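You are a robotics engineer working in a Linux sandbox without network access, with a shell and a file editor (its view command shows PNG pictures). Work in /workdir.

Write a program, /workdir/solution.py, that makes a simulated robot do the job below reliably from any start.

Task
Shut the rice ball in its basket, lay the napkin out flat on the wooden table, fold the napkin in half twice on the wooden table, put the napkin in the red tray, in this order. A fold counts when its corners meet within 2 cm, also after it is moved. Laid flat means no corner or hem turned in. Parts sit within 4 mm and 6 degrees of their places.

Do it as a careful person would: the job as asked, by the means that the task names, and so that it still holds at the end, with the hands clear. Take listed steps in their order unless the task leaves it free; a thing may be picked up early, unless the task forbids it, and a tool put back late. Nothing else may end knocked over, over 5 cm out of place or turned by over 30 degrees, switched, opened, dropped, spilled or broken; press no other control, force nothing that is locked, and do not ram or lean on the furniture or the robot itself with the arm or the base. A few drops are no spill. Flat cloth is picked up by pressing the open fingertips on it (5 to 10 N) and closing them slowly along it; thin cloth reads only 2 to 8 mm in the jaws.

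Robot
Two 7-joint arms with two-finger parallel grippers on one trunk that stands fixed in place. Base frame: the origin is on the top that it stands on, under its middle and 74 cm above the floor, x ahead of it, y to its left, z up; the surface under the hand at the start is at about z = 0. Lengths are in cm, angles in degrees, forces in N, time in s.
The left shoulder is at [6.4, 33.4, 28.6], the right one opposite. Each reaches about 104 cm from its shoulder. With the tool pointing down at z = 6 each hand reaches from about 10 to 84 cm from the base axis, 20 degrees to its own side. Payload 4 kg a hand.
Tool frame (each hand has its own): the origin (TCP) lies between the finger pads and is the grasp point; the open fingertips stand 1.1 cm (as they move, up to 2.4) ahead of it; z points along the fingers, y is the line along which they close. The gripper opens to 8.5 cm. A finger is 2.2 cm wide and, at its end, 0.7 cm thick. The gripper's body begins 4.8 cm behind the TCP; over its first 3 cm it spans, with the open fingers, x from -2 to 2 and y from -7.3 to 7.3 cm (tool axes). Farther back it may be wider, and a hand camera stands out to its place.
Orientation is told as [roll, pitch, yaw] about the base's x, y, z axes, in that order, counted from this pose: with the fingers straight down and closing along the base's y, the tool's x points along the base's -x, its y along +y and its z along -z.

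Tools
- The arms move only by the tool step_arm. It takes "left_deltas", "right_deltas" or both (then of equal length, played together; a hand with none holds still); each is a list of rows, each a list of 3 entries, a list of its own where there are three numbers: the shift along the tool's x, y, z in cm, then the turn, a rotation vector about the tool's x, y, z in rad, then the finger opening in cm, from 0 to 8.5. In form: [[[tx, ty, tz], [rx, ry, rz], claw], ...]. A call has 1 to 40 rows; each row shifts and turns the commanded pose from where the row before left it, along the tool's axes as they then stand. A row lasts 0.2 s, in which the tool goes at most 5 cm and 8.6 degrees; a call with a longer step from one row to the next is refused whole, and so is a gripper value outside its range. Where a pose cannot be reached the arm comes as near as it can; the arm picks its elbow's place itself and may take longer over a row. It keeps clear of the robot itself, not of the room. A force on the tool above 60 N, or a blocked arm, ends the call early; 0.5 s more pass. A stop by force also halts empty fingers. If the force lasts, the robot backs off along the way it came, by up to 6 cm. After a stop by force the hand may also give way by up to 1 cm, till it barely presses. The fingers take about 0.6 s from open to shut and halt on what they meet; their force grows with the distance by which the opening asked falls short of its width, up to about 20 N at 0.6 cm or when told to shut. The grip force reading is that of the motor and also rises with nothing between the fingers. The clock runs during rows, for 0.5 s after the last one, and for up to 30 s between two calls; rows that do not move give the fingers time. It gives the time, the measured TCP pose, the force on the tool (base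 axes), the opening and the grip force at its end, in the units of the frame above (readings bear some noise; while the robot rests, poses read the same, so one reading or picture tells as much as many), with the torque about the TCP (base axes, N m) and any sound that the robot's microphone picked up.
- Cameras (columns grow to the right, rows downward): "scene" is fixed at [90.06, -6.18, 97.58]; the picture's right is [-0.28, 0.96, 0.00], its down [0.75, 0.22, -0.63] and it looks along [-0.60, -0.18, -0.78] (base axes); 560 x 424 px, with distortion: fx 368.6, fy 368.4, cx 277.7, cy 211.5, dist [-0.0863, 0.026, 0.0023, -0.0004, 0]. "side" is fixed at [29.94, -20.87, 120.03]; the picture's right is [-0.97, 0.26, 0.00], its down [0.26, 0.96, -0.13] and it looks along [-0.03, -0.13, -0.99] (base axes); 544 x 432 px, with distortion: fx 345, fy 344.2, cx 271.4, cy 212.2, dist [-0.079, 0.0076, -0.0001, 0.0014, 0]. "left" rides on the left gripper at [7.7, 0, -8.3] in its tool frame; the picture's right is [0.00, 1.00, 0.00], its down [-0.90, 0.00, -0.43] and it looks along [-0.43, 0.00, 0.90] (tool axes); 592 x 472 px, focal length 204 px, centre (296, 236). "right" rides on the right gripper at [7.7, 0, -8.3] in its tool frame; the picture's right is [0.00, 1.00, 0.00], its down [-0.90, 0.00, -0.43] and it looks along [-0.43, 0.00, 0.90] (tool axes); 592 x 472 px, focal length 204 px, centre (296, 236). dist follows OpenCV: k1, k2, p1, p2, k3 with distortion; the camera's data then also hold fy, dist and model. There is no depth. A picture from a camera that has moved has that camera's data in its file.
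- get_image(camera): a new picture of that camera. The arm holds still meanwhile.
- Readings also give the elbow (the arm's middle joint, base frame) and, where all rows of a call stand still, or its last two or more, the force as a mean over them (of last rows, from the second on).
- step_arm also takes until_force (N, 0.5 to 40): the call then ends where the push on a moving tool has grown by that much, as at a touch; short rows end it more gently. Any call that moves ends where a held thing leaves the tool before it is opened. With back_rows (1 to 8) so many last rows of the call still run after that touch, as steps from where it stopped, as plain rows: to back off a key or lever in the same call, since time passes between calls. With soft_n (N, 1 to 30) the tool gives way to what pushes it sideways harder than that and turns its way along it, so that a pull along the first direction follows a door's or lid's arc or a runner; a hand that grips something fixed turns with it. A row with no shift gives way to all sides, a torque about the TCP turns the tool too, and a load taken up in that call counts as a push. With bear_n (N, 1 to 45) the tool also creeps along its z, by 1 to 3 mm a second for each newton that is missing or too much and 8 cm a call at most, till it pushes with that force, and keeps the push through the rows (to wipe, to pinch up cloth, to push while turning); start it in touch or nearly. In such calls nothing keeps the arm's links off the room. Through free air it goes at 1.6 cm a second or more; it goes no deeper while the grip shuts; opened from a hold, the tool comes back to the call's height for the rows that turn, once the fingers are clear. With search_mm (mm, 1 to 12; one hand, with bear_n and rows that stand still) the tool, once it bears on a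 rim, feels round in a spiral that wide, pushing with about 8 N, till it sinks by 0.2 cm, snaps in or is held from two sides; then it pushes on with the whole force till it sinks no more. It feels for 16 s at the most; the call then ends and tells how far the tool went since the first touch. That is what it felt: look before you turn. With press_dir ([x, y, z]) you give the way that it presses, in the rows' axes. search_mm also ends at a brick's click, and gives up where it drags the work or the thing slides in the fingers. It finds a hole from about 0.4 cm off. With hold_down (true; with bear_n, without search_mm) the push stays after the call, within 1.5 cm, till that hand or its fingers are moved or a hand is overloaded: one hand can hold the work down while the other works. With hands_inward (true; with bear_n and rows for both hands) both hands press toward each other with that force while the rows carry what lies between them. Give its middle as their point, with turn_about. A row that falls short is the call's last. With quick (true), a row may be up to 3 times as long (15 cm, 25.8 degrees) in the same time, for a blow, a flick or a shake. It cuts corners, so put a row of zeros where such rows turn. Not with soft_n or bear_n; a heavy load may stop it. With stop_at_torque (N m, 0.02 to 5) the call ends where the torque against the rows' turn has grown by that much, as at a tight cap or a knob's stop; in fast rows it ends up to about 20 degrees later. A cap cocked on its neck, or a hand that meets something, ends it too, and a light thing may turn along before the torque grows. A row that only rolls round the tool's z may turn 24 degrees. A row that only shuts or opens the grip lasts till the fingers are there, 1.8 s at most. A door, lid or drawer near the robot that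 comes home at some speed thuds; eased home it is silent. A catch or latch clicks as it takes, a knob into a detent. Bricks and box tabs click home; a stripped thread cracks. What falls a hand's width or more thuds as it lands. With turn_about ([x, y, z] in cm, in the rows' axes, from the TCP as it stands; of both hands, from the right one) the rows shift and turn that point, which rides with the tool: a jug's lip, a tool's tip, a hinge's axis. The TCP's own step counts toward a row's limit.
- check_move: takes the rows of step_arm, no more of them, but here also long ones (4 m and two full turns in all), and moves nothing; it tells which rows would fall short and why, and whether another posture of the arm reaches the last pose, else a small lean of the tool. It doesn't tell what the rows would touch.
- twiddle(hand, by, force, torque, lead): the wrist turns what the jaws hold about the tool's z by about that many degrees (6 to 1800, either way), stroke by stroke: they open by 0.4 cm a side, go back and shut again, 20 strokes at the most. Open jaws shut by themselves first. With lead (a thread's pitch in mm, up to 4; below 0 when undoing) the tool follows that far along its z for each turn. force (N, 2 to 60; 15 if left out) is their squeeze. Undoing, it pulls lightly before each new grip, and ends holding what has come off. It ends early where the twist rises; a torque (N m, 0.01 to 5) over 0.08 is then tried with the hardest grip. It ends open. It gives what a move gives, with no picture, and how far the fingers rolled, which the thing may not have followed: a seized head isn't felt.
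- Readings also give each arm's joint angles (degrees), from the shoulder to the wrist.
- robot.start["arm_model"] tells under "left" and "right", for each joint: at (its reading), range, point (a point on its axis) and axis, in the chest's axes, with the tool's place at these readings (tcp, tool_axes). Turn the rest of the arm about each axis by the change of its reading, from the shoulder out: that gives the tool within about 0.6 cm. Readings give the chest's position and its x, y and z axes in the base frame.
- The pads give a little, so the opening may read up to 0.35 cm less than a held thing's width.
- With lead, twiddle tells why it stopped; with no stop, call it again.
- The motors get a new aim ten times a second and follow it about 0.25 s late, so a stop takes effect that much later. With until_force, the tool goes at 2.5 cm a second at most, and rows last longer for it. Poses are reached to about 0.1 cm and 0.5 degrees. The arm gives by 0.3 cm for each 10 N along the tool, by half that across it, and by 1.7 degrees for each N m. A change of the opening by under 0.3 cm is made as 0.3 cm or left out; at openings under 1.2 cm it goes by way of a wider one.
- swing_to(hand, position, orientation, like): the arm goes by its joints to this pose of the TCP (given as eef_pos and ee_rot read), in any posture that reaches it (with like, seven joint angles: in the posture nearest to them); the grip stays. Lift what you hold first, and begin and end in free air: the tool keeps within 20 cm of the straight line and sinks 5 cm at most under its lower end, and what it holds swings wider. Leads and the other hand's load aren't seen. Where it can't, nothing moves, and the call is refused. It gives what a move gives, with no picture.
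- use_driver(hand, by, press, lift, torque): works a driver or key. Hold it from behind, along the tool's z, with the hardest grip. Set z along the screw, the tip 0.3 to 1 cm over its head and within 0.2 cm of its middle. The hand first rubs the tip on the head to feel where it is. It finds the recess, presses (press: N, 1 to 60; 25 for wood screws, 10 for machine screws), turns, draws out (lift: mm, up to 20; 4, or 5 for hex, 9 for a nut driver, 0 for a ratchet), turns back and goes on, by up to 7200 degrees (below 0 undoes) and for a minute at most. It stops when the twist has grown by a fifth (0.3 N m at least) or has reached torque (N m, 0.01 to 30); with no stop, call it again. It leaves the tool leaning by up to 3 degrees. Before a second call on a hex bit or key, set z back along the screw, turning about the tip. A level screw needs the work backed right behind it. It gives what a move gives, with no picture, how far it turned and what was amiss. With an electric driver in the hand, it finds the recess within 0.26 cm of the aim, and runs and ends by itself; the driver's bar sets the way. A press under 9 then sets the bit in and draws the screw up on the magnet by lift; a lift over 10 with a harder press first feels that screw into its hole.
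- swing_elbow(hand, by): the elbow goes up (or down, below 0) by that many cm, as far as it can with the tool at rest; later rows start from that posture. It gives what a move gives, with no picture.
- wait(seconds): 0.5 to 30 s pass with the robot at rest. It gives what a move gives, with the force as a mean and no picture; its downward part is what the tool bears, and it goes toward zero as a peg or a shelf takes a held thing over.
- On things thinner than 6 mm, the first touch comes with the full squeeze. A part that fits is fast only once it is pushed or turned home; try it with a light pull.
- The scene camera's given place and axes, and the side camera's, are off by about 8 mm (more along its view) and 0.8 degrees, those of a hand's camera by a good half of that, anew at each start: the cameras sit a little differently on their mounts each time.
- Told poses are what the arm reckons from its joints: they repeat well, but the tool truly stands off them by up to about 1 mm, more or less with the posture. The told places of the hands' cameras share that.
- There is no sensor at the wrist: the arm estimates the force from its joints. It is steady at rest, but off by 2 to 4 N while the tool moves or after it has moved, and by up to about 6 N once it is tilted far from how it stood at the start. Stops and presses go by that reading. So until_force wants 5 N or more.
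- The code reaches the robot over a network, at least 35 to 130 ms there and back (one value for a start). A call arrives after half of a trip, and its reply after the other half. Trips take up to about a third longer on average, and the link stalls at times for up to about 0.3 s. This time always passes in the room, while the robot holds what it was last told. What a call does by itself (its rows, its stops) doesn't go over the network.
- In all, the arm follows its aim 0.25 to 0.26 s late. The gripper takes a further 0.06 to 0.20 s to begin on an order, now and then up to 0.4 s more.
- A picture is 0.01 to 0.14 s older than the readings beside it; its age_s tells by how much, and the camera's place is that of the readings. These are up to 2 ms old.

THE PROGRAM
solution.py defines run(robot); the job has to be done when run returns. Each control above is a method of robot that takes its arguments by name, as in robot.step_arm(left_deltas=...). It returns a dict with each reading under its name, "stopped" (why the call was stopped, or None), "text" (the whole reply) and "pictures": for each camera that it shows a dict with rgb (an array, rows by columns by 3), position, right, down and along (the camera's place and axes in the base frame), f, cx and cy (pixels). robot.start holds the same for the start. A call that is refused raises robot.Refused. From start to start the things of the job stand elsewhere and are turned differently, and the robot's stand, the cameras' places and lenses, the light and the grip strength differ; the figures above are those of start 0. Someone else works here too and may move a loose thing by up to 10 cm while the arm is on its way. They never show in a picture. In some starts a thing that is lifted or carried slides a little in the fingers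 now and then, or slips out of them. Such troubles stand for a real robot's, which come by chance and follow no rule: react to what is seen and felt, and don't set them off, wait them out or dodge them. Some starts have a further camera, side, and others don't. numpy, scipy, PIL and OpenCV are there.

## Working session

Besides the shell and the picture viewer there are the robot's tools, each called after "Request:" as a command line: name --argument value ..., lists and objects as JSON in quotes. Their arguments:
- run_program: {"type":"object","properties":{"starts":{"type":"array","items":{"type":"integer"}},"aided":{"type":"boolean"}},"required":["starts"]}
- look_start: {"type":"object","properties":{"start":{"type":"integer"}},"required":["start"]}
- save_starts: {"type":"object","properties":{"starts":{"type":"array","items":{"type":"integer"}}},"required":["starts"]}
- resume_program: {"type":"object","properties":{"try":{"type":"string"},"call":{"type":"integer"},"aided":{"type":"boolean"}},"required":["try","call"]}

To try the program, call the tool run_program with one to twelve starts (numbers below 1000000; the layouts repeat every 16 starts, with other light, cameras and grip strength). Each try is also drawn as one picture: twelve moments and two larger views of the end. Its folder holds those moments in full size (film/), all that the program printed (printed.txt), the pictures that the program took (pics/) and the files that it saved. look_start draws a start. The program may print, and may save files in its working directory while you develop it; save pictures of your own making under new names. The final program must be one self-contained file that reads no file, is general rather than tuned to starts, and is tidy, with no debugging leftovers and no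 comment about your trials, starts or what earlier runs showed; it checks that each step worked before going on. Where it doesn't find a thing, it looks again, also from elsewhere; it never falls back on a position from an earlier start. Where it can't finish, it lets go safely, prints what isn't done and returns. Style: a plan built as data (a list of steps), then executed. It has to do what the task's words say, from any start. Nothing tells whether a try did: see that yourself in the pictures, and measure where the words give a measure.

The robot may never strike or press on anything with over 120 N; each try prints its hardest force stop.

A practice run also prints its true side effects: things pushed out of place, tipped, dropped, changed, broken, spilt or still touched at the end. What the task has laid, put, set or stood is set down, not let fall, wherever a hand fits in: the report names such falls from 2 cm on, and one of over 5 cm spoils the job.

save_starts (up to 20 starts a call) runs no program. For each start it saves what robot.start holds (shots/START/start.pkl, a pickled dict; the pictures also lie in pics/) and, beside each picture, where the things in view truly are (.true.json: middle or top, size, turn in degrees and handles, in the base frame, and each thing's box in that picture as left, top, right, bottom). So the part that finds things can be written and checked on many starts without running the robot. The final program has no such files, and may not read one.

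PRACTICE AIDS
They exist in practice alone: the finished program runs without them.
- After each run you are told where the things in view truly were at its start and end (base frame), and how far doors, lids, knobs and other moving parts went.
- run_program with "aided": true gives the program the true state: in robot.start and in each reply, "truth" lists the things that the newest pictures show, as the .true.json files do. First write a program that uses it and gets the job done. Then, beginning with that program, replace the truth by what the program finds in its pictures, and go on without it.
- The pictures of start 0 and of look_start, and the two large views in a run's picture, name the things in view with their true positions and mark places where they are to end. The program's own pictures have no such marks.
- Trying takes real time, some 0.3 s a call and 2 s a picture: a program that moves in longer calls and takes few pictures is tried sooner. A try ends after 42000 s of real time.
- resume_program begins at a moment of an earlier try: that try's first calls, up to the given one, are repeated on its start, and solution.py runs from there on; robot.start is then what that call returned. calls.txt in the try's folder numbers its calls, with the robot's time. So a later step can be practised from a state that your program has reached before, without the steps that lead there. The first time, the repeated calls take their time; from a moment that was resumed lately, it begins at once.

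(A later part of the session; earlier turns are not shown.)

```bash
cd /workdir; cat > summ.py <<'E'
import pickle,json,glob,numpy as np,cv2
for s in range(20):
    d=pickle.load(open(f'shots/{s}/start.pkl','rb'))
    th={}
    for f in glob.glob(f'shots/{s}/pics/*.true.json'):
        for t in json.load(open(f))['things']: th[t['name']]=t
    print('==',s,list(d['pictures']),d['left_eef_pos'],d['right_eef_pos'],d['left_ee_rot'],d['right_ee_rot'],d['chest position'], 'sh',d['arm_model']['left']['point'][0],d['arm_model']['right']['point'][0])
    for k in d['pictures']:
        if k in('scene','side'): print('    cam',k,d['pictures'][k]['position'],d['pictures'][k]['along'],d['pictures'][k]['rgb'].shape,d['pictures'][k]['f'])
    for n,t in sorted(th.items()):
        print('   ',n,{k:v for k,v in t.items() if k not in('name','box')})
E
python3 summ.py
```

```text
== 0 ['scene', 'right', 'left', 'side'] [45.87, -3.44, 36.79] [20.64, -78.15, 27.62] [0.0, 0.0, 0.0] [0.0, 0.0, 0.0] [-0.0, 0.02, 28.58] sh [6.0, 33.0, -12.83] [6.0, -33.0, -12.83]
    cam scene [90.06 -6.18 97.58] [-0.6019 -0.1788 -0.7783] (424, 560, 3) 368.6
    cam side [ 29.94 -20.87 120.03] [-0.0342 -0.1266 -0.9914] (432, 544, 3) 345.0
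    napkin {'centre': [16.2, -72.6, 1.8], 'corners': [[25.5, -76.9, 1.8], [20.3, -62.1, 0.6], [0.8, -65.4, 0.2], [7.2, -82.6, 0.1]], 'top_z': 5.9, 'own_corners': [[19.8, -67.7, 0.1], [25.5, -76.9, 1.8], [16.2, -82.4, 0.1], [0.8, -65.4, 0.2]], 'lies_open': 0.35}
    red tray {'centre': [35.7, 5.5, 1.0], 'size': [25.0, 25.0, 2.0], 'yaw': 95.0, 'tilt': 0, 'foot_top_z': [0.0, 2.0]}
    rice basket {'centre': [42.8, -52.2, 4.0], 'size': [9.0, 9.0, 8.0], 'yaw': 108.0, 'tilt': 0, 'foot_top_z': [0.0, 8.0]}
    rice board {'centre': [45.1, -74.0, 0.5], 'size': [21.0, 11.0, 1.0], 'yaw': 78.0, 'tilt': 0, 'foot_top_z': [0.0, 1.0]}
    rice tray {'top': [35.7, 5.5, 0.4], 'size': [24.2, 24.2], 'yaw': 95.0}
    sticky rice ball {'centre': [53.8, -67.6, 2.8], 'size': [5.4, 5.4, 4.4], 'yaw': 100.0, 'tilt': 18, 'foot_top_z': [-0.4, 6.0]}
    wooden table {'top': [16.5, -22.5, 0.0], 'size': [139.0, 78.0], 'yaw': -90.0}
    woven lid {'centre': [36.8, -77.9, 3.7], 'size': [9.4, 9.4, 6.0], 'yaw': -43.0, 'tilt': 10, 'foot_top_z': [-0.3, 7.8]}
== 1 ['scene', 'right', 'left', 'side'] [45.97, -1.85, 36.72] [34.97, -52.04, 34.72] [0.0, 0.1, 0.0] [0.1, -0.1, 0.0] [0.0, 0.01, 28.57] sh [6.0, 33.0, -12.83] [6.0, -33.0, -12.83]
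    cam scene [113.36  14.25  68.3 ] [-0.7813 -0.3363 -0.5258] (424, 560, 3) 365.0
    cam side [ 38.57 -39.07 122.65] [-0.1362  0.0797 -0.9875] (432, 544, 3) 359.0
    napkin {'centre': [18.8, -71.6, 1.8], 'corners': [[21.3, -86.6, 0.6], [26.3, -63.9, 2.2], [5.2, -65.1, 0.1], [5.6, -78.7, 0.8]], 'top_z': 6.5, 'own_corners': [[21.5, -67.8, 0.1], [28.6, -72.0, 2.2], [21.7, -83.9, 0.1], [6.1, -66.1, 0.1]], 'lies_open': 0.37}
    red tray {'centre': [38.3, 9.1, 1.0], 'size': [25.0, 25.0, 2.0], 'yaw': 78.0, 'tilt': 0, 'foot_top_z': [0.0, 2.0]}
    rice basket {'centre': [45.5, -45.8, 4.0], 'size': [9.0, 9.0, 8.0], 'yaw': -148.0, 'tilt': 0, 'foot_top_z': [0.0, 8.0]}
    rice board {'centre': [47.2, -65.7, 0.5], 'size': [21.0, 11.0, 1.0], 'yaw': 82.0, 'tilt': 0, 'foot_top_z': [0.0, 1.0]}
    rice tray {'top': [38.3, 9.1, 0.4], 'size': [24.2, 24.2], 'yaw': 78.0}
    sticky rice ball {'centre': [55.3, -66.9, 2.2], 'size': [5.4, 5.4, 4.4], 'yaw': -6.0, 'tilt': 2, 'foot_top_z': [-0.1, 4.5]}
    wooden table {'top': [16.5, -17.5, 0.0], 'size': [139.0, 78.0], 'yaw': -90.0}
    woven lid {'centre': [43.1, -77.4, 3.6], 'size': [9.4, 9.4, 6.0], 'yaw': -57.0, 'tilt': 8, 'foot_top_z': [-0.3, 7.6]}
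== 2 ['scene', 'right', 'left', 'side'] [45.5, -6.93, 36.83] [6.85, -80.54, 25.77] [-0.1, -0.1, 0.1] [0.1, 0.1, 0.0] [-0.0, -0.0, 28.59] sh [6.0, 33.0, -12.83] [6.0, -33.0, -12.83]
    cam scene [86.68  0.89 91.24] [-0.5927 -0.3224 -0.738 ] (424, 560, 3) 398.4
    cam side [ 15.98 -49.57 118.07] [ 0.1412  0.0881 -0.986 ] (432, 544, 3) 404.9
    napkin {'centre': [15.5, -86.2, 1.7], 'corners': [[25.5, -90.4, 0.8], [22.9, -78.4, 1.2], [2.1, -78.7, 0.1], [1.6, -91.8, 1.5]], 'top_z': 5.6, 'own_corners': [[20.6, -82.9, 0.1], [25.5, -90.4, 0.8], [16.0, -95.5, 0.1], [3.2, -81.4, 0.1]], 'lies_open': 0.33}
    red tray {'centre': [37.8, -6.6, 1.0], 'size': [25.0, 25.0, 2.0], 'yaw': 113.0, 'tilt': 0, 'foot_top_z': [0.0, 2.0]}
    rice basket {'centre': [43.6, -55.7, 4.0], 'size': [9.0, 9.0, 8.0], 'yaw': 107.0, 'tilt': 0, 'foot_top_z': [0.0, 8.0]}
    rice tray {'top': [37.8, -6.6, 0.4], 'size': [24.2, 24.2], 'yaw': 113.0}
    sticky rice ball {'centre': [36.9, -66.2, 2.2], 'size': [5.4, 5.4, 4.4], 'yaw': 1.0, 'tilt': 0, 'foot_top_z': [0.0, 4.4]}
    wooden table {'top': [16.5, -27.5, 0.0], 'size': [139.0, 78.0], 'yaw': -90.0}
    woven lid {'centre': [37.5, -85.1, 3.6], 'size': [9.4, 9.4, 6.0], 'yaw': 150.0, 'tilt': 7, 'foot_top_z': [-0.2, 7.4]}
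== 3 ['scene', 'right', 'left', 'side'] [45.96, -1.77, 36.76] [20.85, -78.17, 26.23] [0.0, 0.0, 0.0] [0.0, 0.0, 0.0] [0.01, 0.0, 28.58] sh [6.0, 33.0, -12.83] [6.0, -33.0, -12.83]
    cam scene [108.12   3.49  71.55] [-0.7831 -0.2725 -0.559 ] (424, 560, 3) 359.8
    cam side [ 51.44 -48.67 116.55] [-0.2108  0.1201 -0.9701] (432, 544, 3) 414.8
    napkin {'centre': [20.2, -77.7, 1.7], 'corners': [[28.0, -84.1, 1.0], [27.5, -70.6, 2.7], [5.9, -72.1, 0.1], [10.9, -89.4, 0.2]], 'top_z': 6.1, 'own_corners': [[24.9, -76.5, 0.1], [29.3, -81.7, 1.8], [21.9, -93.3, 0.1], [5.9, -72.1, 0.1]], 'lies_open': 0.34}
    red tray {'centre': [35.6, 5.2, 1.0], 'size': [25.0, 25.0, 2.0], 'yaw': 79.0, 'tilt': 0, 'foot_top_z': [0.0, 2.0]}
    rice basket {'centre': [45.6, -49.8, 4.0], 'size': [9.0, 9.0, 8.0], 'yaw': -93.0, 'tilt': 0, 'foot_top_z': [0.0, 8.0]}
    rice board {'centre': [41.5, -69.5, 0.5], 'size': [21.0, 11.0, 1.0], 'yaw': 90.0, 'tilt': 0, 'foot_top_z': [0.0, 1.0]}
    rice tray {'top': [35.6, 5.2, 0.4], 'size': [24.2, 24.2], 'yaw': 79.0}
    sticky rice ball {'centre': [44.6, -64.0, 3.2], 'size': [5.4, 5.4, 4.4], 'yaw': -109.0, 'tilt': 0, 'foot_top_z': [1.0, 5.4]}
    wooden table {'top': [16.5, -22.5, 0.0], 'size': [139.0, 78.0], 'yaw': -90.0}
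    woven lid {'centre': [38.7, -77.8, 3.9], 'size': [9.4, 9.4, 6.0], 'yaw': 124.0, 'tilt': 11, 'foot_top_z': [-0.2, 7.9]}
== 4 ['scene', 'right', 'left', 'side'] [45.8, -4.45, 36.77] [20.77, -78.14, 26.34] [-0.3, 0.0, 0.1] [0.0, 0.0, 0.1] [-0.01, -0.01, 28.58] sh [6.0, 33.0, -12.83] [6.0, -33.0, -12.83]
    cam scene [ 77.13 -83.86  88.07] [-0.4692  0.4165 -0.7787] (424, 560, 3) 395.3
    cam side [ 65.14 -52.23 145.99] [-0.2398  0.116  -0.9639] (432, 544, 3) 543.2
    napkin {'centre': [14.9, -74.9, 1.8], 'corners': [[26.2, -74.1, 1.0], [7.9, -62.1, 0.1], [3.3, -78.0, 0.1], [20.7, -83.0, 1.1]], 'top_z': 6.2, 'own_corners': [[19.9, -73.4, 0.1], [23.1, -81.4, 1.1], [11.9, -81.0, 0.1], [7.9, -62.1, 0.1]], 'lies_open': 0.28}
    red tray {'centre': [36.0, -0.3, 1.0], 'size': [25.0, 25.0, 2.0], 'yaw': 79.0, 'tilt': 0, 'foot_top_z': [0.0, 2.0]}
    rice basket {'centre': [45.1, -48.1, 4.0], 'size': [9.0, 9.0, 8.0], 'yaw': -150.0, 'tilt': 0, 'foot_top_z': [0.0, 8.0]}
    rice board {'centre': [46.0, -71.7, 0.5], 'size': [21.0, 11.0, 1.0], 'yaw': 74.0, 'tilt': 0, 'foot_top_z': [0.0, 1.0]}
    rice tray {'top': [36.0, -0.3, 0.4], 'size': [24.2, 24.2], 'yaw': 79.0}
    sticky rice ball {'centre': [50.7, -67.6, 3.2], 'size': [5.4, 5.4, 4.4], 'yaw': 161.0, 'tilt': 0, 'foot_top_z': [1.0, 5.4]}
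    wooden table {'top': [16.5, -22.5, 0.0], 'size': [139.0, 78.0], 'yaw': -90.0}
    woven lid {'centre': [36.3, -75.2, 3.6], 'size': [9.4, 9.4, 6.0], 'yaw': -65.0, 'tilt': 8, 'foot_top_z': [-0.3, 7.5]}
== 5 ['scene', 'right', 'left', 'side'] [45.57, -6.0, 36.76] [17.13, -66.22, 36.3] [0.0, 0.0, 0.0] [0.0, 0.0, 0.0] [-0.01, -0.01, 28.57] sh [6.0, 33.0, -12.83] [6.0, -33.0, -12.83]
    cam scene [ 95.84 -45.69  92.45] [-0.6282  0.1078 -0.7705] (424, 560, 3) 402.6
    cam side [ 35.34 -49.3  117.29] [-0.0892  0.1435 -0.9856] (432, 544, 3) 325.7
    napkin {'centre': [19.9, -77.2, 1.8], 'corners': [[30.3, -80.8, 1.0], [30.5, -71.4, 1.5], [5.3, -68.8, 0.1], [6.7, -83.2, 0.4]], 'top_z': 6.9, 'own_corners': [[23.6, -72.8, 0.1], [30.3, -80.8, 1.0], [21.9, -85.2, 0.1], [5.3, -68.8, 0.1]], 'lies_open': 0.34}
    red tray {'centre': [33.1, 2.4, 1.0], 'size': [25.0, 25.0, 2.0], 'yaw': 67.0, 'tilt': 0, 'foot_top_z': [0.0, 2.0]}
    rice basket {'centre': [50.1, -52.0, 4.0], 'size': [9.0, 9.0, 8.0], 'yaw': 79.0, 'tilt': 0, 'foot_top_z': [0.0, 8.0]}
    rice board {'centre': [43.1, -69.9, 0.5], 'size': [21.0, 11.0, 1.0], 'yaw': 85.0, 'tilt': 0, 'foot_top_z': [0.0, 1.0]}
    rice tray {'top': [33.1, 2.4, 0.4], 'size': [24.2, 24.2], 'yaw': 67.0}
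    sticky rice ball {'centre': [44.7, -42.6, 2.2], 'size': [5.4, 5.4, 4.4], 'yaw': 94.0, 'tilt': 0, 'foot_top_z': [0.0, 4.4]}
    wooden table {'top': [16.5, -22.5, 0.0], 'size': [139.0, 78.0], 'yaw': -90.0}
    woven lid {'centre': [44.7, -75.7, 4.0], 'size': [9.4, 9.4, 6.0], 'yaw': -74.0, 'tilt': 0, 'foot_top_z': [1.0, 7.0]}
== 6 ['scene', 'right', 'left', 'side'] [45.95, -2.1, 36.73] [6.86, -68.0, 35.26] [0.0, 0.0, 0.0] [0.0, 0.0, 0.0] [0.0, 0.0, 28.58] sh [6.0, 33.0, -12.83] [6.0, -33.0, -12.83]
    cam scene [100.95 -76.82  84.16] [-0.6354  0.2868 -0.7169] (424, 560, 3) 409.8
    cam side [ 49.37 -20.07 120.8 ] [-0.2458 -0.1624 -0.9556] (432, 544, 3) 407.0
    napkin {'centre': [17.7, -86.9, 1.8], 'corners': [[28.7, -85.0, 1.4], [7.3, -73.9, 0.1], [3.5, -91.6, 1.0], [26.0, -93.5, 0.8]], 'top_z': 6.5, 'own_corners': [[21.8, -85.5, 0.1], [27.7, -91.3, 1.3], [16.7, -94.3, 0.1], [7.3, -73.9, 0.1]], 'lies_open': 0.34}
    red tray {'centre': [37.0, -2.8, 1.0], 'size': [25.0, 25.0, 2.0], 'yaw': 107.0, 'tilt': 0, 'foot_top_z': [0.0, 2.0]}
    rice basket {'centre': [46.8, -57.5, 4.0], 'size': [9.0, 9.0, 8.0], 'yaw': 9.0, 'tilt': 0, 'foot_top_z': [0.0, 8.0]}
    rice tray {'top': [37.0, -2.8, 0.4], 'size': [24.2, 24.2], 'yaw': 107.0}
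    sticky rice ball {'centre': [45.7, -91.1, 2.7], 'size': [5.4, 5.4, 4.4], 'yaw': 2.0, 'tilt': 17, 'foot_top_z': [-0.3, 5.7]}
    wooden table {'top': [16.5, -27.5, 0.0], 'size': [139.0, 78.0], 'yaw': -90.0}
    woven lid {'centre': [34.7, -87.6, 3.5], 'size': [9.4, 9.4, 6.0], 'yaw': 172.0, 'tilt': 7, 'foot_top_z': [-0.2, 7.3]}
== 7 ['scene', 'right', 'left', 'side'] [45.66, -5.58, 36.76] [20.62, -78.07, 29.43] [0.0, 0.0, 0.0] [0.1, 0.0, 0.1] [-0.0, 0.02, 28.58] sh [6.0, 33.0, -12.83] [6.0, -33.0, -12.83]
    cam scene [110.67  -7.6  129.57] [-0.586  -0.1458 -0.7971] (424, 560, 3) 478.5
    cam side [ 36.24 -12.67 122.05] [-0.0421 -0.2306 -0.9721] (432, 544, 3) 367.9
    napkin {'centre': [11.8, -75.6, 1.5], 'corners': [[22.3, -73.6, 1.5], [5.1, -62.4, 0.1], [-0.6, -77.3, 0.6], [7.6, -87.1, 0.1]], 'top_z': 5.6, 'own_corners': [[15.7, -74.7, 0.1], [19.6, -83.1, 0.9], [7.6, -87.1, 0.1], [5.1, -62.4, 0.1]], 'lies_open': 0.31}
    red tray {'centre': [33.0, 5.8, 1.0], 'size': [25.0, 25.0, 2.0], 'yaw': 71.0, 'tilt': 0, 'foot_top_z': [0.0, 2.0]}
    rice basket {'centre': [46.9, -50.3, 4.0], 'size': [9.0, 9.0, 8.0], 'yaw': -159.0, 'tilt': 0, 'foot_top_z': [0.0, 8.0]}
    rice board {'centre': [44.2, -73.2, 0.5], 'size': [21.0, 11.0, 1.0], 'yaw': 76.0, 'tilt': 0, 'foot_top_z': [0.0, 1.0]}
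    rice tray {'top': [33.0, 5.8, 0.4], 'size': [24.2, 24.2], 'yaw': 71.0}
    sticky rice ball {'centre': [43.5, -64.8, 3.2], 'size': [5.4, 5.4, 4.4], 'yaw': -84.0, 'tilt': 0, 'foot_top_z': [1.0, 5.4]}
    wooden table {'top': [16.5, -22.5, 0.0], 'size': [139.0, 78.0], 'yaw': -90.0}
    woven lid {'centre': [37.5, -82.7, 3.6], 'size': [9.4, 9.4, 6.0], 'yaw': 156.0, 'tilt': 8, 'foot_top_z': [-0.2, 7.4]}
== 8 ['scene', 'right', 'left', 'side'] [45.88, -3.26, 36.75] [34.1, -52.65, 36.69] [0.0, 0.0, 0.0] [0.1, -0.1, 0.0] [0.01, 0.01, 28.57] sh [6.0, 33.0, -12.83] [6.0, -33.0, -12.83]
    cam scene [  63.11 -110.8    81.16] [-0.3397  0.5977 -0.7262] (424, 560, 3) 345.8
    cam side [ 45.85 -62.67 155.21] [-0.1319  0.16   -0.9783] (432, 544, 3) 432.9
    napkin {'centre': [21.2, -77.9, 1.6], 'corners': [[32.0, -80.4, 1.4], [12.7, -62.8, 0.3], [6.0, -78.1, 1.6], [17.1, -89.8, 0.1]], 'top_z': 5.7, 'own_corners': [[25.7, -77.8, 0.1], [26.7, -87.9, 1.8], [17.1, -89.8, 0.1], [12.7, -62.8, 0.3]], 'lies_open': 0.36}
    red tray {'centre': [35.8, 3.7, 1.0], 'size': [25.0, 25.0, 2.0], 'yaw': 58.0, 'tilt': 0, 'foot_top_z': [0.0, 2.0]}
    rice basket {'centre': [43.1, -49.0, 4.0], 'size': [9.0, 9.0, 8.0], 'yaw': 123.0, 'tilt': 0, 'foot_top_z': [0.0, 8.0]}
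    rice board {'centre': [43.3, -70.4, 0.5], 'size': [21.0, 11.0, 1.0], 'yaw': 82.0, 'tilt': 0, 'foot_top_z': [0.0, 1.0]}
    rice tray {'top': [35.8, 3.7, 0.4], 'size': [24.2, 24.2], 'yaw': 58.0}
    sticky rice ball {'centre': [48.7, -63.7, 3.2], 'size': [5.4, 5.4, 4.4], 'yaw': 20.0, 'tilt': 0, 'foot_top_z': [1.0, 5.4]}
    wooden table {'top': [16.5, -22.5, 0.0], 'size': [139.0, 78.0], 'yaw': -90.0}
    woven lid {'centre': [40.3, -83.8, 3.6], 'size': [9.4, 9.4, 6.0], 'yaw': 51.0, 'tilt': 8, 'foot_top_z': [-0.2, 7.4]}
== 9 ['scene', 'right', 'left', 'side'] [45.84, -3.81, 36.79] [20.69, -78.17, 30.57] [0.0, -0.1, 0.0] [0.0, -0.1, 0.0] [-0.03, 0.0, 28.6] sh [6.0, 33.0, -12.83] [6.0, -33.0, -12.83]
    cam scene [109.5  -44.68  84.94] [-0.7439  0.0903 -0.6621] (424, 560, 3) 376.0
    cam side [ 33.6 -13.8 122.6] [-0.0035 -0.1897 -0.9818] (432, 544, 3) 333.3
    napkin {'centre': [22.9, -78.9, 1.9], 'corners': [[22.5, -93.0, 1.0], [26.3, -68.7, 0.6], [10.5, -69.2, 0.1], [14.3, -89.9, 0.4]], 'top_z': 6.0, 'own_corners': [[25.2, -76.0, 0.1], [30.4, -81.4, 0.1], [21.3, -89.6, 0.1], [10.5, -69.2, 0.1]], 'lies_open': 0.33}
    red tray {'centre': [39.4, 4.1, 1.0], 'size': [25.0, 25.0, 2.0], 'yaw': 102.0, 'tilt': 0, 'foot_top_z': [0.0, 2.0]}
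    rice basket {'centre': [47.6, -50.3, 4.0], 'size': [9.0, 9.0, 8.0], 'yaw': 71.0, 'tilt': 0, 'foot_top_z': [0.0, 8.0]}
    rice board {'centre': [41.2, -69.9, 0.5], 'size': [21.0, 11.0, 1.0], 'yaw': 90.0, 'tilt': 0, 'foot_top_z': [0.0, 1.0]}
    rice tray {'top': [39.4, 4.1, 0.4], 'size': [24.2, 24.2], 'yaw': 102.0}
    sticky rice ball {'centre': [34.3, -62.6, 2.8], 'size': [5.4, 5.4, 4.4], 'yaw': 140.0, 'tilt': 21, 'foot_top_z': [-0.6, 6.2]}
    wooden table {'top': [16.5, -22.5, 0.0], 'size': [139.0, 78.0], 'yaw': -90.0}
    woven lid {'centre': [42.9, -81.6, 3.7], 'size': [9.4, 9.4, 6.0], 'yaw': -61.0, 'tilt': 9, 'foot_top_z': [-0.2, 7.6]}
== 10 ['scene', 'right', 'left', 'side'] [45.76, -4.28, 36.74] [6.86, -80.59, 25.85] [0.0, 0.0, -0.1] [-0.1, 0.1, -0.1] [-0.01, 0.01, 28.58] sh [6.0, 33.0, -12.83] [6.0, -33.0, -12.83]
    cam scene [ 95.06 -33.67  99.51] [-0.6128 -0.0219 -0.7899] (424, 560, 3) 357.4
    cam side [ 36.38 -40.22 123.49] [-0.0421  0.0025 -0.9991] (432, 544, 3) 341.5
    napkin {'centre': [19.4, -83.9, 1.7], 'corners': [[30.0, -86.2, 1.6], [25.3, -74.6, 1.7], [5.0, -76.0, 0.1], [7.8, -91.3, 1.8]], 'top_z': 5.9, 'own_corners': [[22.5, -81.3, 0.1], [30.0, -86.2, 1.6], [20.4, -93.1, 0.1], [5.0, -76.0, 0.1]], 'lies_open': 0.32}
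    red tray {'centre': [39.9, -0.4, 1.0], 'size': [25.0, 25.0, 2.0], 'yaw': 92.0, 'tilt': 0, 'foot_top_z': [0.0, 2.0]}
    rice basket {'centre': [46.6, -53.7, 4.0], 'size': [9.0, 9.0, 8.0], 'yaw': -172.0, 'tilt': 0, 'foot_top_z': [0.0, 8.0]}
    rice tray {'top': [39.9, -0.4, 0.4], 'size': [24.2, 24.2], 'yaw': 92.0}
    sticky rice ball {'centre': [38.7, -68.2, 2.3], 'size': [5.4, 5.4, 4.4], 'yaw': -171.0, 'tilt': 2, 'foot_top_z': [0.0, 4.6]}
    wooden table {'top': [16.5, -27.5, 0.0], 'size': [139.0, 78.0], 'yaw': -90.0}
    woven lid {'centre': [38.1, -87.2, 3.6], 'size': [9.4, 9.4, 6.0], 'yaw': -131.0, 'tilt': 7, 'foot_top_z': [-0.1, 7.2]}
== 11 ['scene', 'right', 'left', 'side'] [36.93, -6.97, 36.77] [6.86, -80.54, 30.51] [0.0, 0.0, 0.0] [-0.1, 0.1, 0.0] [0.0, 0.01, 28.57] sh [6.0, 33.0, -12.83] [6.0, -33.0, -12.83]
    cam scene [107.98 -38.64  76.68] [-0.7964 -0.0073 -0.6047] (424, 560, 3) 372.6
    cam side [ 53.84 -48.02 115.73] [-0.2726  0.0185 -0.962 ] (432, 544, 3) 430.0
    napkin {'centre': [10.0, -80.6, 1.8], 'corners': [[18.2, -75.7, 4.0], [-2.4, -70.8, 0.1], [-4.4, -80.6, 0.1], [14.4, -89.8, 1.1]], 'top_z': 5.5, 'own_corners': [[14.1, -78.3, 0.1], [18.7, -86.1, 0.8], [10.6, -91.1, 0.1], [-2.4, -70.8, 0.1]], 'lies_open': 0.28}
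    red tray {'centre': [31.5, -5.9, 1.0], 'size': [25.0, 25.0, 2.0], 'yaw': 81.0, 'tilt': 0, 'foot_top_z': [0.0, 2.0]}
    rice basket {'centre': [43.1, -51.7, 4.0], 'size': [9.0, 9.0, 8.0], 'yaw': 162.0, 'tilt': 0, 'foot_top_z': [0.0, 8.0]}
    rice board {'centre': [38.7, -76.8, 0.5], 'size': [21.0, 11.0, 1.0], 'yaw': 96.0, 'tilt': 0, 'foot_top_z': [0.0, 1.0]}
    rice tray {'top': [31.5, -5.9, 0.4], 'size': [24.2, 24.2], 'yaw': 81.0}
    sticky rice ball {'centre': [46.4, -71.5, 2.2], 'size': [5.4, 5.4, 4.4], 'yaw': 29.0, 'tilt': 0, 'foot_top_z': [0.0, 4.4]}
    wooden table {'top': [11.5, -27.5, 0.0], 'size': [139.0, 78.0], 'yaw': -90.0}
    woven lid {'centre': [33.0, -87.1, 3.6], 'size': [9.4, 9.4, 6.0], 'yaw': -70.0, 'tilt': 7, 'foot_top_z': [-0.2, 7.3]}
== 12 ['scene', 'right', 'left', 'side'] [45.78, -4.6, 36.72] [17.04, -66.22, 32.08] [0.0, 0.0, 0.0] [-0.1, 0.0, -0.1] [-0.02, -0.01, 28.55] sh [6.0, 33.0, -12.83] [6.0, -33.0, -12.83]
    cam scene [102.29 -23.04  87.62] [-0.7069 -0.0605 -0.7047] (424, 560, 3) 368.0
    cam side [ 38.6  -30.94 118.82] [-0.1499  0.0084 -0.9887] (432, 544, 3) 362.9
    napkin {'centre': [16.5, -79.9, 1.7], 'corners': [[25.8, -75.8, 3.5], [4.7, -68.6, 0.4], [6.6, -86.5, 0.5], [23.5, -87.3, 1.8]], 'top_z': 5.6, 'own_corners': [[21.2, -77.9, 0.1], [23.5, -87.3, 1.8], [14.1, -89.0, 0.1], [4.7, -68.6, 0.4]], 'lies_open': 0.31}
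    red tray {'centre': [38.4, 3.4, 1.0], 'size': [25.0, 25.0, 2.0], 'yaw': 89.0, 'tilt': 0, 'foot_top_z': [0.0, 2.0]}
    rice basket {'centre': [50.1, -47.3, 4.0], 'size': [9.0, 9.0, 8.0], 'yaw': -20.0, 'tilt': 0, 'foot_top_z': [0.0, 8.0]}
    rice board {'centre': [46.2, -66.9, 0.5], 'size': [21.0, 11.0, 1.0], 'yaw': 96.0, 'tilt': 0, 'foot_top_z': [0.0, 1.0]}
    rice tray {'top': [38.4, 3.4, 0.4], 'size': [24.2, 24.2], 'yaw': 89.0}
    sticky rice ball {'centre': [38.7, -60.2, 2.9], 'size': [5.4, 5.4, 4.4], 'yaw': 66.0, 'tilt': 23, 'foot_top_z': [-0.6, 6.3]}
    wooden table {'top': [16.5, -22.5, 0.0], 'size': [139.0, 78.0], 'yaw': -90.0}
    woven lid {'centre': [41.2, -76.9, 3.6], 'size': [9.4, 9.4, 6.0], 'yaw': 2.0, 'tilt': 8, 'foot_top_z': [-0.3, 7.5]}
== 13 ['scene', 'right', 'left', 'side'] [45.37, -7.42, 34.45] [16.72, -66.18, 32.9] [0.0, 0.0, 0.0] [0.2, 0.0, 0.0] [0.01, -0.0, 28.58] sh [6.0, 33.0, -12.83] [6.0, -33.0, -12.83]
    cam scene [113.1  -20.3   81.27] [-0.775  -0.1218 -0.6201] (424, 560, 3) 361.4
    cam side [  9.59 -66.78 153.18] [ 0.1679  0.1999 -0.9653] (432, 544, 3) 543.2
    napkin {'centre': [17.0, -73.2, 1.7], 'corners': [[25.7, -67.3, 3.6], [4.3, -62.5, 0.1], [3.5, -79.5, 1.0], [26.0, -77.7, 0.5]], 'top_z': 5.3, 'own_corners': [[20.6, -71.5, 0.1], [27.1, -75.1, 1.2], [15.2, -84.8, 0.1], [4.3, -62.5, 0.1]], 'lies_open': 0.33}
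    red tray {'centre': [35.5, 1.9, 1.0], 'size': [25.0, 25.0, 2.0], 'yaw': 100.0, 'tilt': 0, 'foot_top_z': [0.0, 2.0]}
    rice basket {'centre': [44.1, -49.5, 4.0], 'size': [9.0, 9.0, 8.0], 'yaw': 44.0, 'tilt': 0, 'foot_top_z': [0.0, 8.0]}
    rice board {'centre': [45.5, -70.0, 0.5], 'size': [21.0, 11.0, 1.0], 'yaw': 90.0, 'tilt': 0, 'foot_top_z': [0.0, 1.0]}
    rice tray {'top': [35.5, 1.9, 0.4], 'size': [24.2, 24.2], 'yaw': 100.0}
    sticky rice ball {'centre': [35.6, -70.7, 2.2], 'size': [5.4, 5.4, 4.4], 'yaw': 14.0, 'tilt': 0, 'foot_top_z': [0.0, 4.4]}
    wooden table {'top': [16.5, -22.5, 0.0], 'size': [139.0, 78.0], 'yaw': -90.0}
    woven lid {'centre': [48.5, -80.7, 3.7], 'size': [9.4, 9.4, 6.0], 'yaw': -70.0, 'tilt': 9, 'foot_top_z': [-0.1, 7.4]}
== 14 ['scene', 'right', 'left', 'side'] [45.74, -4.94, 36.78] [16.92, -66.27, 32.44] [0.0, 0.0, 0.0] [0.0, 0.0, 0.0] [-0.0, -0.02, 28.59] sh [6.0, 33.0, -12.83] [6.0, -33.0, -12.83]
    cam scene [89.01 -7.59 94.38] [-0.6033 -0.194  -0.7736] (424, 560, 3) 363.6
    cam side [ 55.17 -41.67 151.12] [-0.1718  0.0327 -0.9846] (432, 544, 3) 543.2
    napkin {'centre': [15.9, -76.6, 1.7], 'corners': [[26.6, -75.6, 3.2], [10.2, -61.2, 0.1], [2.1, -76.2, 0.3], [11.9, -87.3, 0.1]], 'top_z': 5.6, 'own_corners': [[21.6, -75.3, 0.9], [22.4, -84.8, 1.0], [11.9, -87.3, 0.1], [10.2, -61.2, 0.1]], 'lies_open': 0.34}
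    red tray {'centre': [36.5, 2.0, 1.0], 'size': [25.0, 25.0, 2.0], 'yaw': 79.0, 'tilt': 0, 'foot_top_z': [0.0, 2.0]}
    rice basket {'centre': [44.6, -47.0, 4.0], 'size': [9.0, 9.0, 8.0], 'yaw': -78.0, 'tilt': 0, 'foot_top_z': [0.0, 8.0]}
    rice board {'centre': [47.3, -70.3, 0.5], 'size': [21.0, 11.0, 1.0], 'yaw': 86.0, 'tilt': 0, 'foot_top_z': [0.0, 1.0]}
    rice tray {'top': [36.5, 2.0, 0.4], 'size': [24.2, 24.2], 'yaw': 79.0}
    sticky rice ball {'centre': [39.0, -59.2, 2.2], 'size': [5.4, 5.4, 4.4], 'yaw': 13.0, 'tilt': 0, 'foot_top_z': [0.0, 4.4]}
    wooden table {'top': [16.5, -22.5, 0.0], 'size': [139.0, 78.0], 'yaw': -90.0}
    woven lid {'centre': [41.7, -77.0, 3.8], 'size': [9.4, 9.4, 6.0], 'yaw': -23.0, 'tilt': 10, 'foot_top_z': [-0.3, 7.9]}
== 15 ['scene', 'right', 'left', 'side'] [45.96, -1.68, 36.74] [17.06, -66.14, 34.92] [0.0, 0.0, 0.0] [0.0, 0.0, 0.2] [-0.01, -0.01, 28.58] sh [6.0, 33.0, -12.83] [6.0, -33.0, -12.83]
    cam scene [99.28  5.09 82.86] [-0.6948 -0.2976 -0.6548] (424, 560, 3) 381.9
    cam side [ 43.24 -32.36 119.86] [-0.139   0.0065 -0.9903] (432, 544, 3) 368.9
    napkin {'centre': [12.5, -75.2, 1.7], 'corners': [[23.6, -74.6, 0.1], [2.1, -63.6, 0.2], [3.1, -83.5, 0.2], [19.6, -83.6, 1.8]], 'top_z': 5.8, 'own_corners': [[17.6, -72.9, 0.1], [19.6, -83.6, 1.8], [6.5, -83.6, 0.1], [2.1, -63.6, 0.2]], 'lies_open': 0.32}
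    red tray {'centre': [38.1, 1.3, 1.0], 'size': [25.0, 25.0, 2.0], 'yaw': 91.0, 'tilt': 0, 'foot_top_z': [0.0, 2.0]}
    rice basket {'centre': [50.4, -50.7, 4.0], 'size': [9.0, 9.0, 8.0], 'yaw': 79.0, 'tilt': 0, 'foot_top_z': [0.0, 8.0]}
    rice board {'centre': [41.1, -71.1, 0.5], 'size': [21.0, 11.0, 1.0], 'yaw': 103.0, 'tilt': 0, 'foot_top_z': [0.0, 1.0]}
    rice tray {'top': [38.1, 1.3, 0.4], 'size': [24.2, 24.2], 'yaw': 91.0}
    sticky rice ball {'centre': [34.5, -63.5, 3.2], 'size': [5.4, 5.4, 4.4], 'yaw': -32.0, 'tilt': 0, 'foot_top_z': [1.0, 5.4]}
    wooden table {'top': [16.5, -22.5, 0.0], 'size': [139.0, 78.0], 'yaw': -90.0}
    woven lid {'centre': [35.6, -81.6, 3.6], 'size': [9.4, 9.4, 6.0], 'yaw': -128.0, 'tilt': 7, 'foot_top_z': [-0.1, 7.3]}
== 16 ['scene', 'right', 'left', 'side'] [45.71, -5.08, 36.75] [6.58, -68.09, 31.26] [-0.1, 0.0, 0.0] [0.1, 0.1, -0.1] [-0.0, -0.01, 28.57] sh [6.0, 33.0, -12.83] [6.0, -33.0, -12.83]
    cam scene [  68.04 -131.34  102.22] [-0.3256  0.6528 -0.684 ] (424, 560, 3) 478.5
    cam side [ 45.27 -49.79 117.32] [-0.2119  0.1191 -0.97  ] (432, 544, 3) 360.6
    napkin {'centre': [16.2, -72.6, 1.8], 'corners': [[25.5, -76.9, 1.8], [20.3, -62.1, 0.6], [0.8, -65.4, 0.2], [7.2, -82.6, 0.1]], 'top_z': 5.9, 'own_corners': [[19.8, -67.7, 0.1], [25.5, -76.9, 1.8], [16.2, -82.4, 0.1], [0.8, -65.4, 0.2]], 'lies_open': 0.35}
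    red tray {'centre': [35.7, 5.5, 1.0], 'size': [25.0, 25.0, 2.0], 'yaw': 95.0, 'tilt': 0, 'foot_top_z': [0.0, 2.0]}
    rice basket {'centre': [42.8, -52.2, 4.0], 'size': [9.0, 9.0, 8.0], 'yaw': 108.0, 'tilt': 0, 'foot_top_z': [0.0, 8.0]}
    rice tray {'top': [35.7, 5.5, 0.4], 'size': [24.2, 24.2], 'yaw': 95.0}
    sticky rice ball {'centre': [53.8, -67.6, 2.8], 'size': [5.4, 5.4, 4.4], 'yaw': 100.0, 'tilt': 18, 'foot_top_z': [-0.4, 6.0]}
    wooden table {'top': [16.5, -22.5, 0.0], 'size': [139.0, 78.0], 'yaw': -90.0}
    woven lid {'centre': [36.8, -77.9, 3.7], 'size': [9.4, 9.4, 6.0], 'yaw': -43.0, 'tilt': 10, 'foot_top_z': [-0.3, 7.8]}
== 17 ['scene', 'right', 'left', 'side'] [45.37, -7.66, 36.14] [20.97, -78.13, 27.81] [0.0, -0.1, 0.0] [0.0, 0.0, -0.1] [-0.0, -0.01, 28.58] sh [6.0, 33.0, -12.83] [6.0, -33.0, -12.83]
    cam scene [117.03 -26.48  77.94] [-0.8026 -0.0289 -0.5959] (424, 560, 3) 365.5
    cam side [ 70.03 -11.9  114.34] [-0.396  -0.129  -0.9092] (432, 544, 3) 363.1
    napkin {'centre': [18.8, -71.6, 1.8], 'corners': [[21.3, -86.6, 0.6], [26.3, -63.9, 2.2], [5.2, -65.1, 0.1], [5.6, -78.7, 0.8]], 'top_z': 6.5, 'own_corners': [[21.5, -67.8, 0.1], [28.6, -72.0, 2.2], [21.7, -83.9, 0.1], [6.1, -66.1, 0.1]], 'lies_open': 0.37}
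    red tray {'centre': [38.3, 9.1, 1.0], 'size': [25.0, 25.0, 2.0], 'yaw': 78.0, 'tilt': 0, 'foot_top_z': [0.0, 2.0]}
    rice basket {'centre': [45.5, -45.8, 4.0], 'size': [9.0, 9.0, 8.0], 'yaw': -148.0, 'tilt': 0, 'foot_top_z': [0.0, 8.0]}
    rice board {'centre': [47.2, -65.7, 0.5], 'size': [21.0, 11.0, 1.0], 'yaw': 82.0, 'tilt': 0, 'foot_top_z': [0.0, 1.0]}
    rice tray {'top': [38.3, 9.1, 0.4], 'size': [24.2, 24.2], 'yaw': 78.0}
    salad leaflet {'centre': [11.1, -114.0, 13.3], 'size': [42.0, 19.3, 26.5], 'yaw': 90.0, 'tilt': 0, 'foot_top_z': [0.0, 26.5]}
    sticky rice ball {'centre': [55.3, -66.9, 2.2], 'size': [5.4, 5.4, 4.4], 'yaw': -6.0, 'tilt': 2, 'foot_top_z': [-0.1, 4.5]}
    wooden table {'top': [16.5, -17.5, 0.0], 'size': [139.0, 78.0], 'yaw': -90.0}
    woven lid {'centre': [43.1, -77.4, 3.6], 'size': [9.4, 9.4, 6.0], 'yaw': -57.0, 'tilt': 8, 'foot_top_z': [-0.3, 7.6]}
== 18 ['scene', 'right', 'left', 'side'] [54.21, -3.29, 28.55] [16.76, -66.27, 33.63] [0.1, 0.0, 0.0] [0.0, 0.0, 0.0] [-0.01, 0.01, 28.58] sh [6.0, 33.0, -12.83] [6.0, -33.0, -12.83]
    cam scene [ 100.42 -105.27  111.62] [-0.4959  0.4452 -0.7456] (424, 560, 3) 514.7
    cam side [ 36.08  -6.6  113.51] [-0.0486 -0.2732 -0.9607] (432, 544, 3) 314.0
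    napkin {'centre': [15.5, -86.2, 1.7], 'corners': [[25.5, -90.4, 0.8], [22.9, -78.4, 1.2], [2.1, -78.7, 0.1], [1.6, -91.8, 1.5]], 'top_z': 5.6, 'own_corners': [[20.6, -82.9, 0.1], [25.5, -90.4, 0.8], [16.0, -95.5, 0.1], [3.2, -81.4, 0.1]], 'lies_open': 0.33}
    red tray {'centre': [37.8, -6.6, 1.0], 'size': [25.0, 25.0, 2.0], 'yaw': 113.0, 'tilt': 0, 'foot_top_z': [0.0, 2.0]}
    rice basket {'centre': [43.6, -55.7, 4.0], 'size': [9.0, 9.0, 8.0], 'yaw': 107.0, 'tilt': 0, 'foot_top_z': [0.0, 8.0]}
    rice tray {'top': [37.8, -6.6, 0.4], 'size': [24.2, 24.2], 'yaw': 113.0}
    sticky rice ball {'centre': [36.9, -66.2, 2.2], 'size': [5.4, 5.4, 4.4], 'yaw': 1.0, 'tilt': 0, 'foot_top_z': [0.0, 4.4]}
    wooden table {'top': [16.5, -27.5, 0.0], 'size': [139.0, 78.0], 'yaw': -90.0}
    woven lid {'centre': [37.5, -85.1, 3.6], 'size': [9.4, 9.4, 6.0], 'yaw': 150.0, 'tilt': 7, 'foot_top_z': [-0.2, 7.4]}
== 19 ['scene', 'right', 'left', 'side'] [54.33, -0.75, 27.98] [16.92, -66.24, 34.72] [0.0, 0.0, -0.1] [-0.1, 0.0, 0.2] [0.01, -0.0, 28.57] sh [6.0, 33.0, -12.83] [6.0, -33.0, -12.83]
    cam scene [98.6   5.11 83.59] [-0.6946 -0.2797 -0.6628] (424, 560, 3) 367.0
    cam side [ 67.85 -42.32 111.48] [-0.342   0.0806 -0.9363] (432, 544, 3) 374.4
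    napkin {'centre': [20.2, -77.7, 1.7], 'corners': [[28.0, -84.1, 1.0], [27.5, -70.6, 2.7], [5.9, -72.1, 0.1], [10.9, -89.4, 0.2]], 'top_z': 6.1, 'own_corners': [[24.9, -76.5, 0.1], [29.3, -81.7, 1.8], [21.9, -93.3, 0.1], [5.9, -72.1, 0.1]], 'lies_open': 0.34}
    red tray {'centre': [35.6, 5.2, 1.0], 'size': [25.0, 25.0, 2.0], 'yaw': 79.0, 'tilt': 0, 'foot_top_z': [0.0, 2.0]}
    rice basket {'centre': [45.6, -49.8, 4.0], 'size': [9.0, 9.0, 8.0], 'yaw': -93.0, 'tilt': 0, 'foot_top_z': [0.0, 8.0]}
    rice board {'centre': [41.5, -69.5, 0.5], 'size': [21.0, 11.0, 1.0], 'yaw': 90.0, 'tilt': 0, 'foot_top_z': [0.0, 1.0]}
    rice tray {'top': [35.6, 5.2, 0.4], 'size': [24.2, 24.2], 'yaw': 79.0}
    sticky rice ball {'centre': [44.6, -64.0, 3.2], 'size': [5.4, 5.4, 4.4], 'yaw': -109.0, 'tilt': 0, 'foot_top_z': [1.0, 5.4]}
    wooden table {'top': [16.5, -22.5, 0.0], 'size': [139.0, 78.0], 'yaw': -90.0}
    woven lid {'centre': [38.7, -77.8, 3.9], 'size': [9.4, 9.4, 6.0], 'yaw': 124.0, 'tilt': 11, 'foot_top_z': [-0.2, 7.9]}
```

```bash
cd /workdir; mkdir -p v; cat > mont.py <<'E'
import pickle,numpy as np,cv2,sys
def mont(ims,cols,w,h):
    out=[]
    for im in ims: out.append(cv2.resize(im,(w,h),interpolation=cv2.INTER_AREA))
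    while len(out)%cols: out.append(np.zeros((h,w,3),np.uint8))
    return np.vstack([np.hstack(out[i:i+cols]) for i in range(0,len(out),cols)])
if __name__=='__main__':
  for cam in ['scene','right','left','side']:
    ims=[]
    for s in range(20):
        d=pickle.load(open(f'shots/{s}/start.pkl','rb'))
        im=d['pictures'][cam]['rgb'][...,::-1].copy() if cam in d['pictures'] else np.zeros((400,500,3),np.uint8)
        cv2.putText(im,str(s),(5,30),0,1,(0,255,0),2)
        ims.append(im)
    cv2.imwrite(f'v/m_{cam}.png',mont(ims,4,480,370))
E
python3 mont.py
```

```text
(no output)
```

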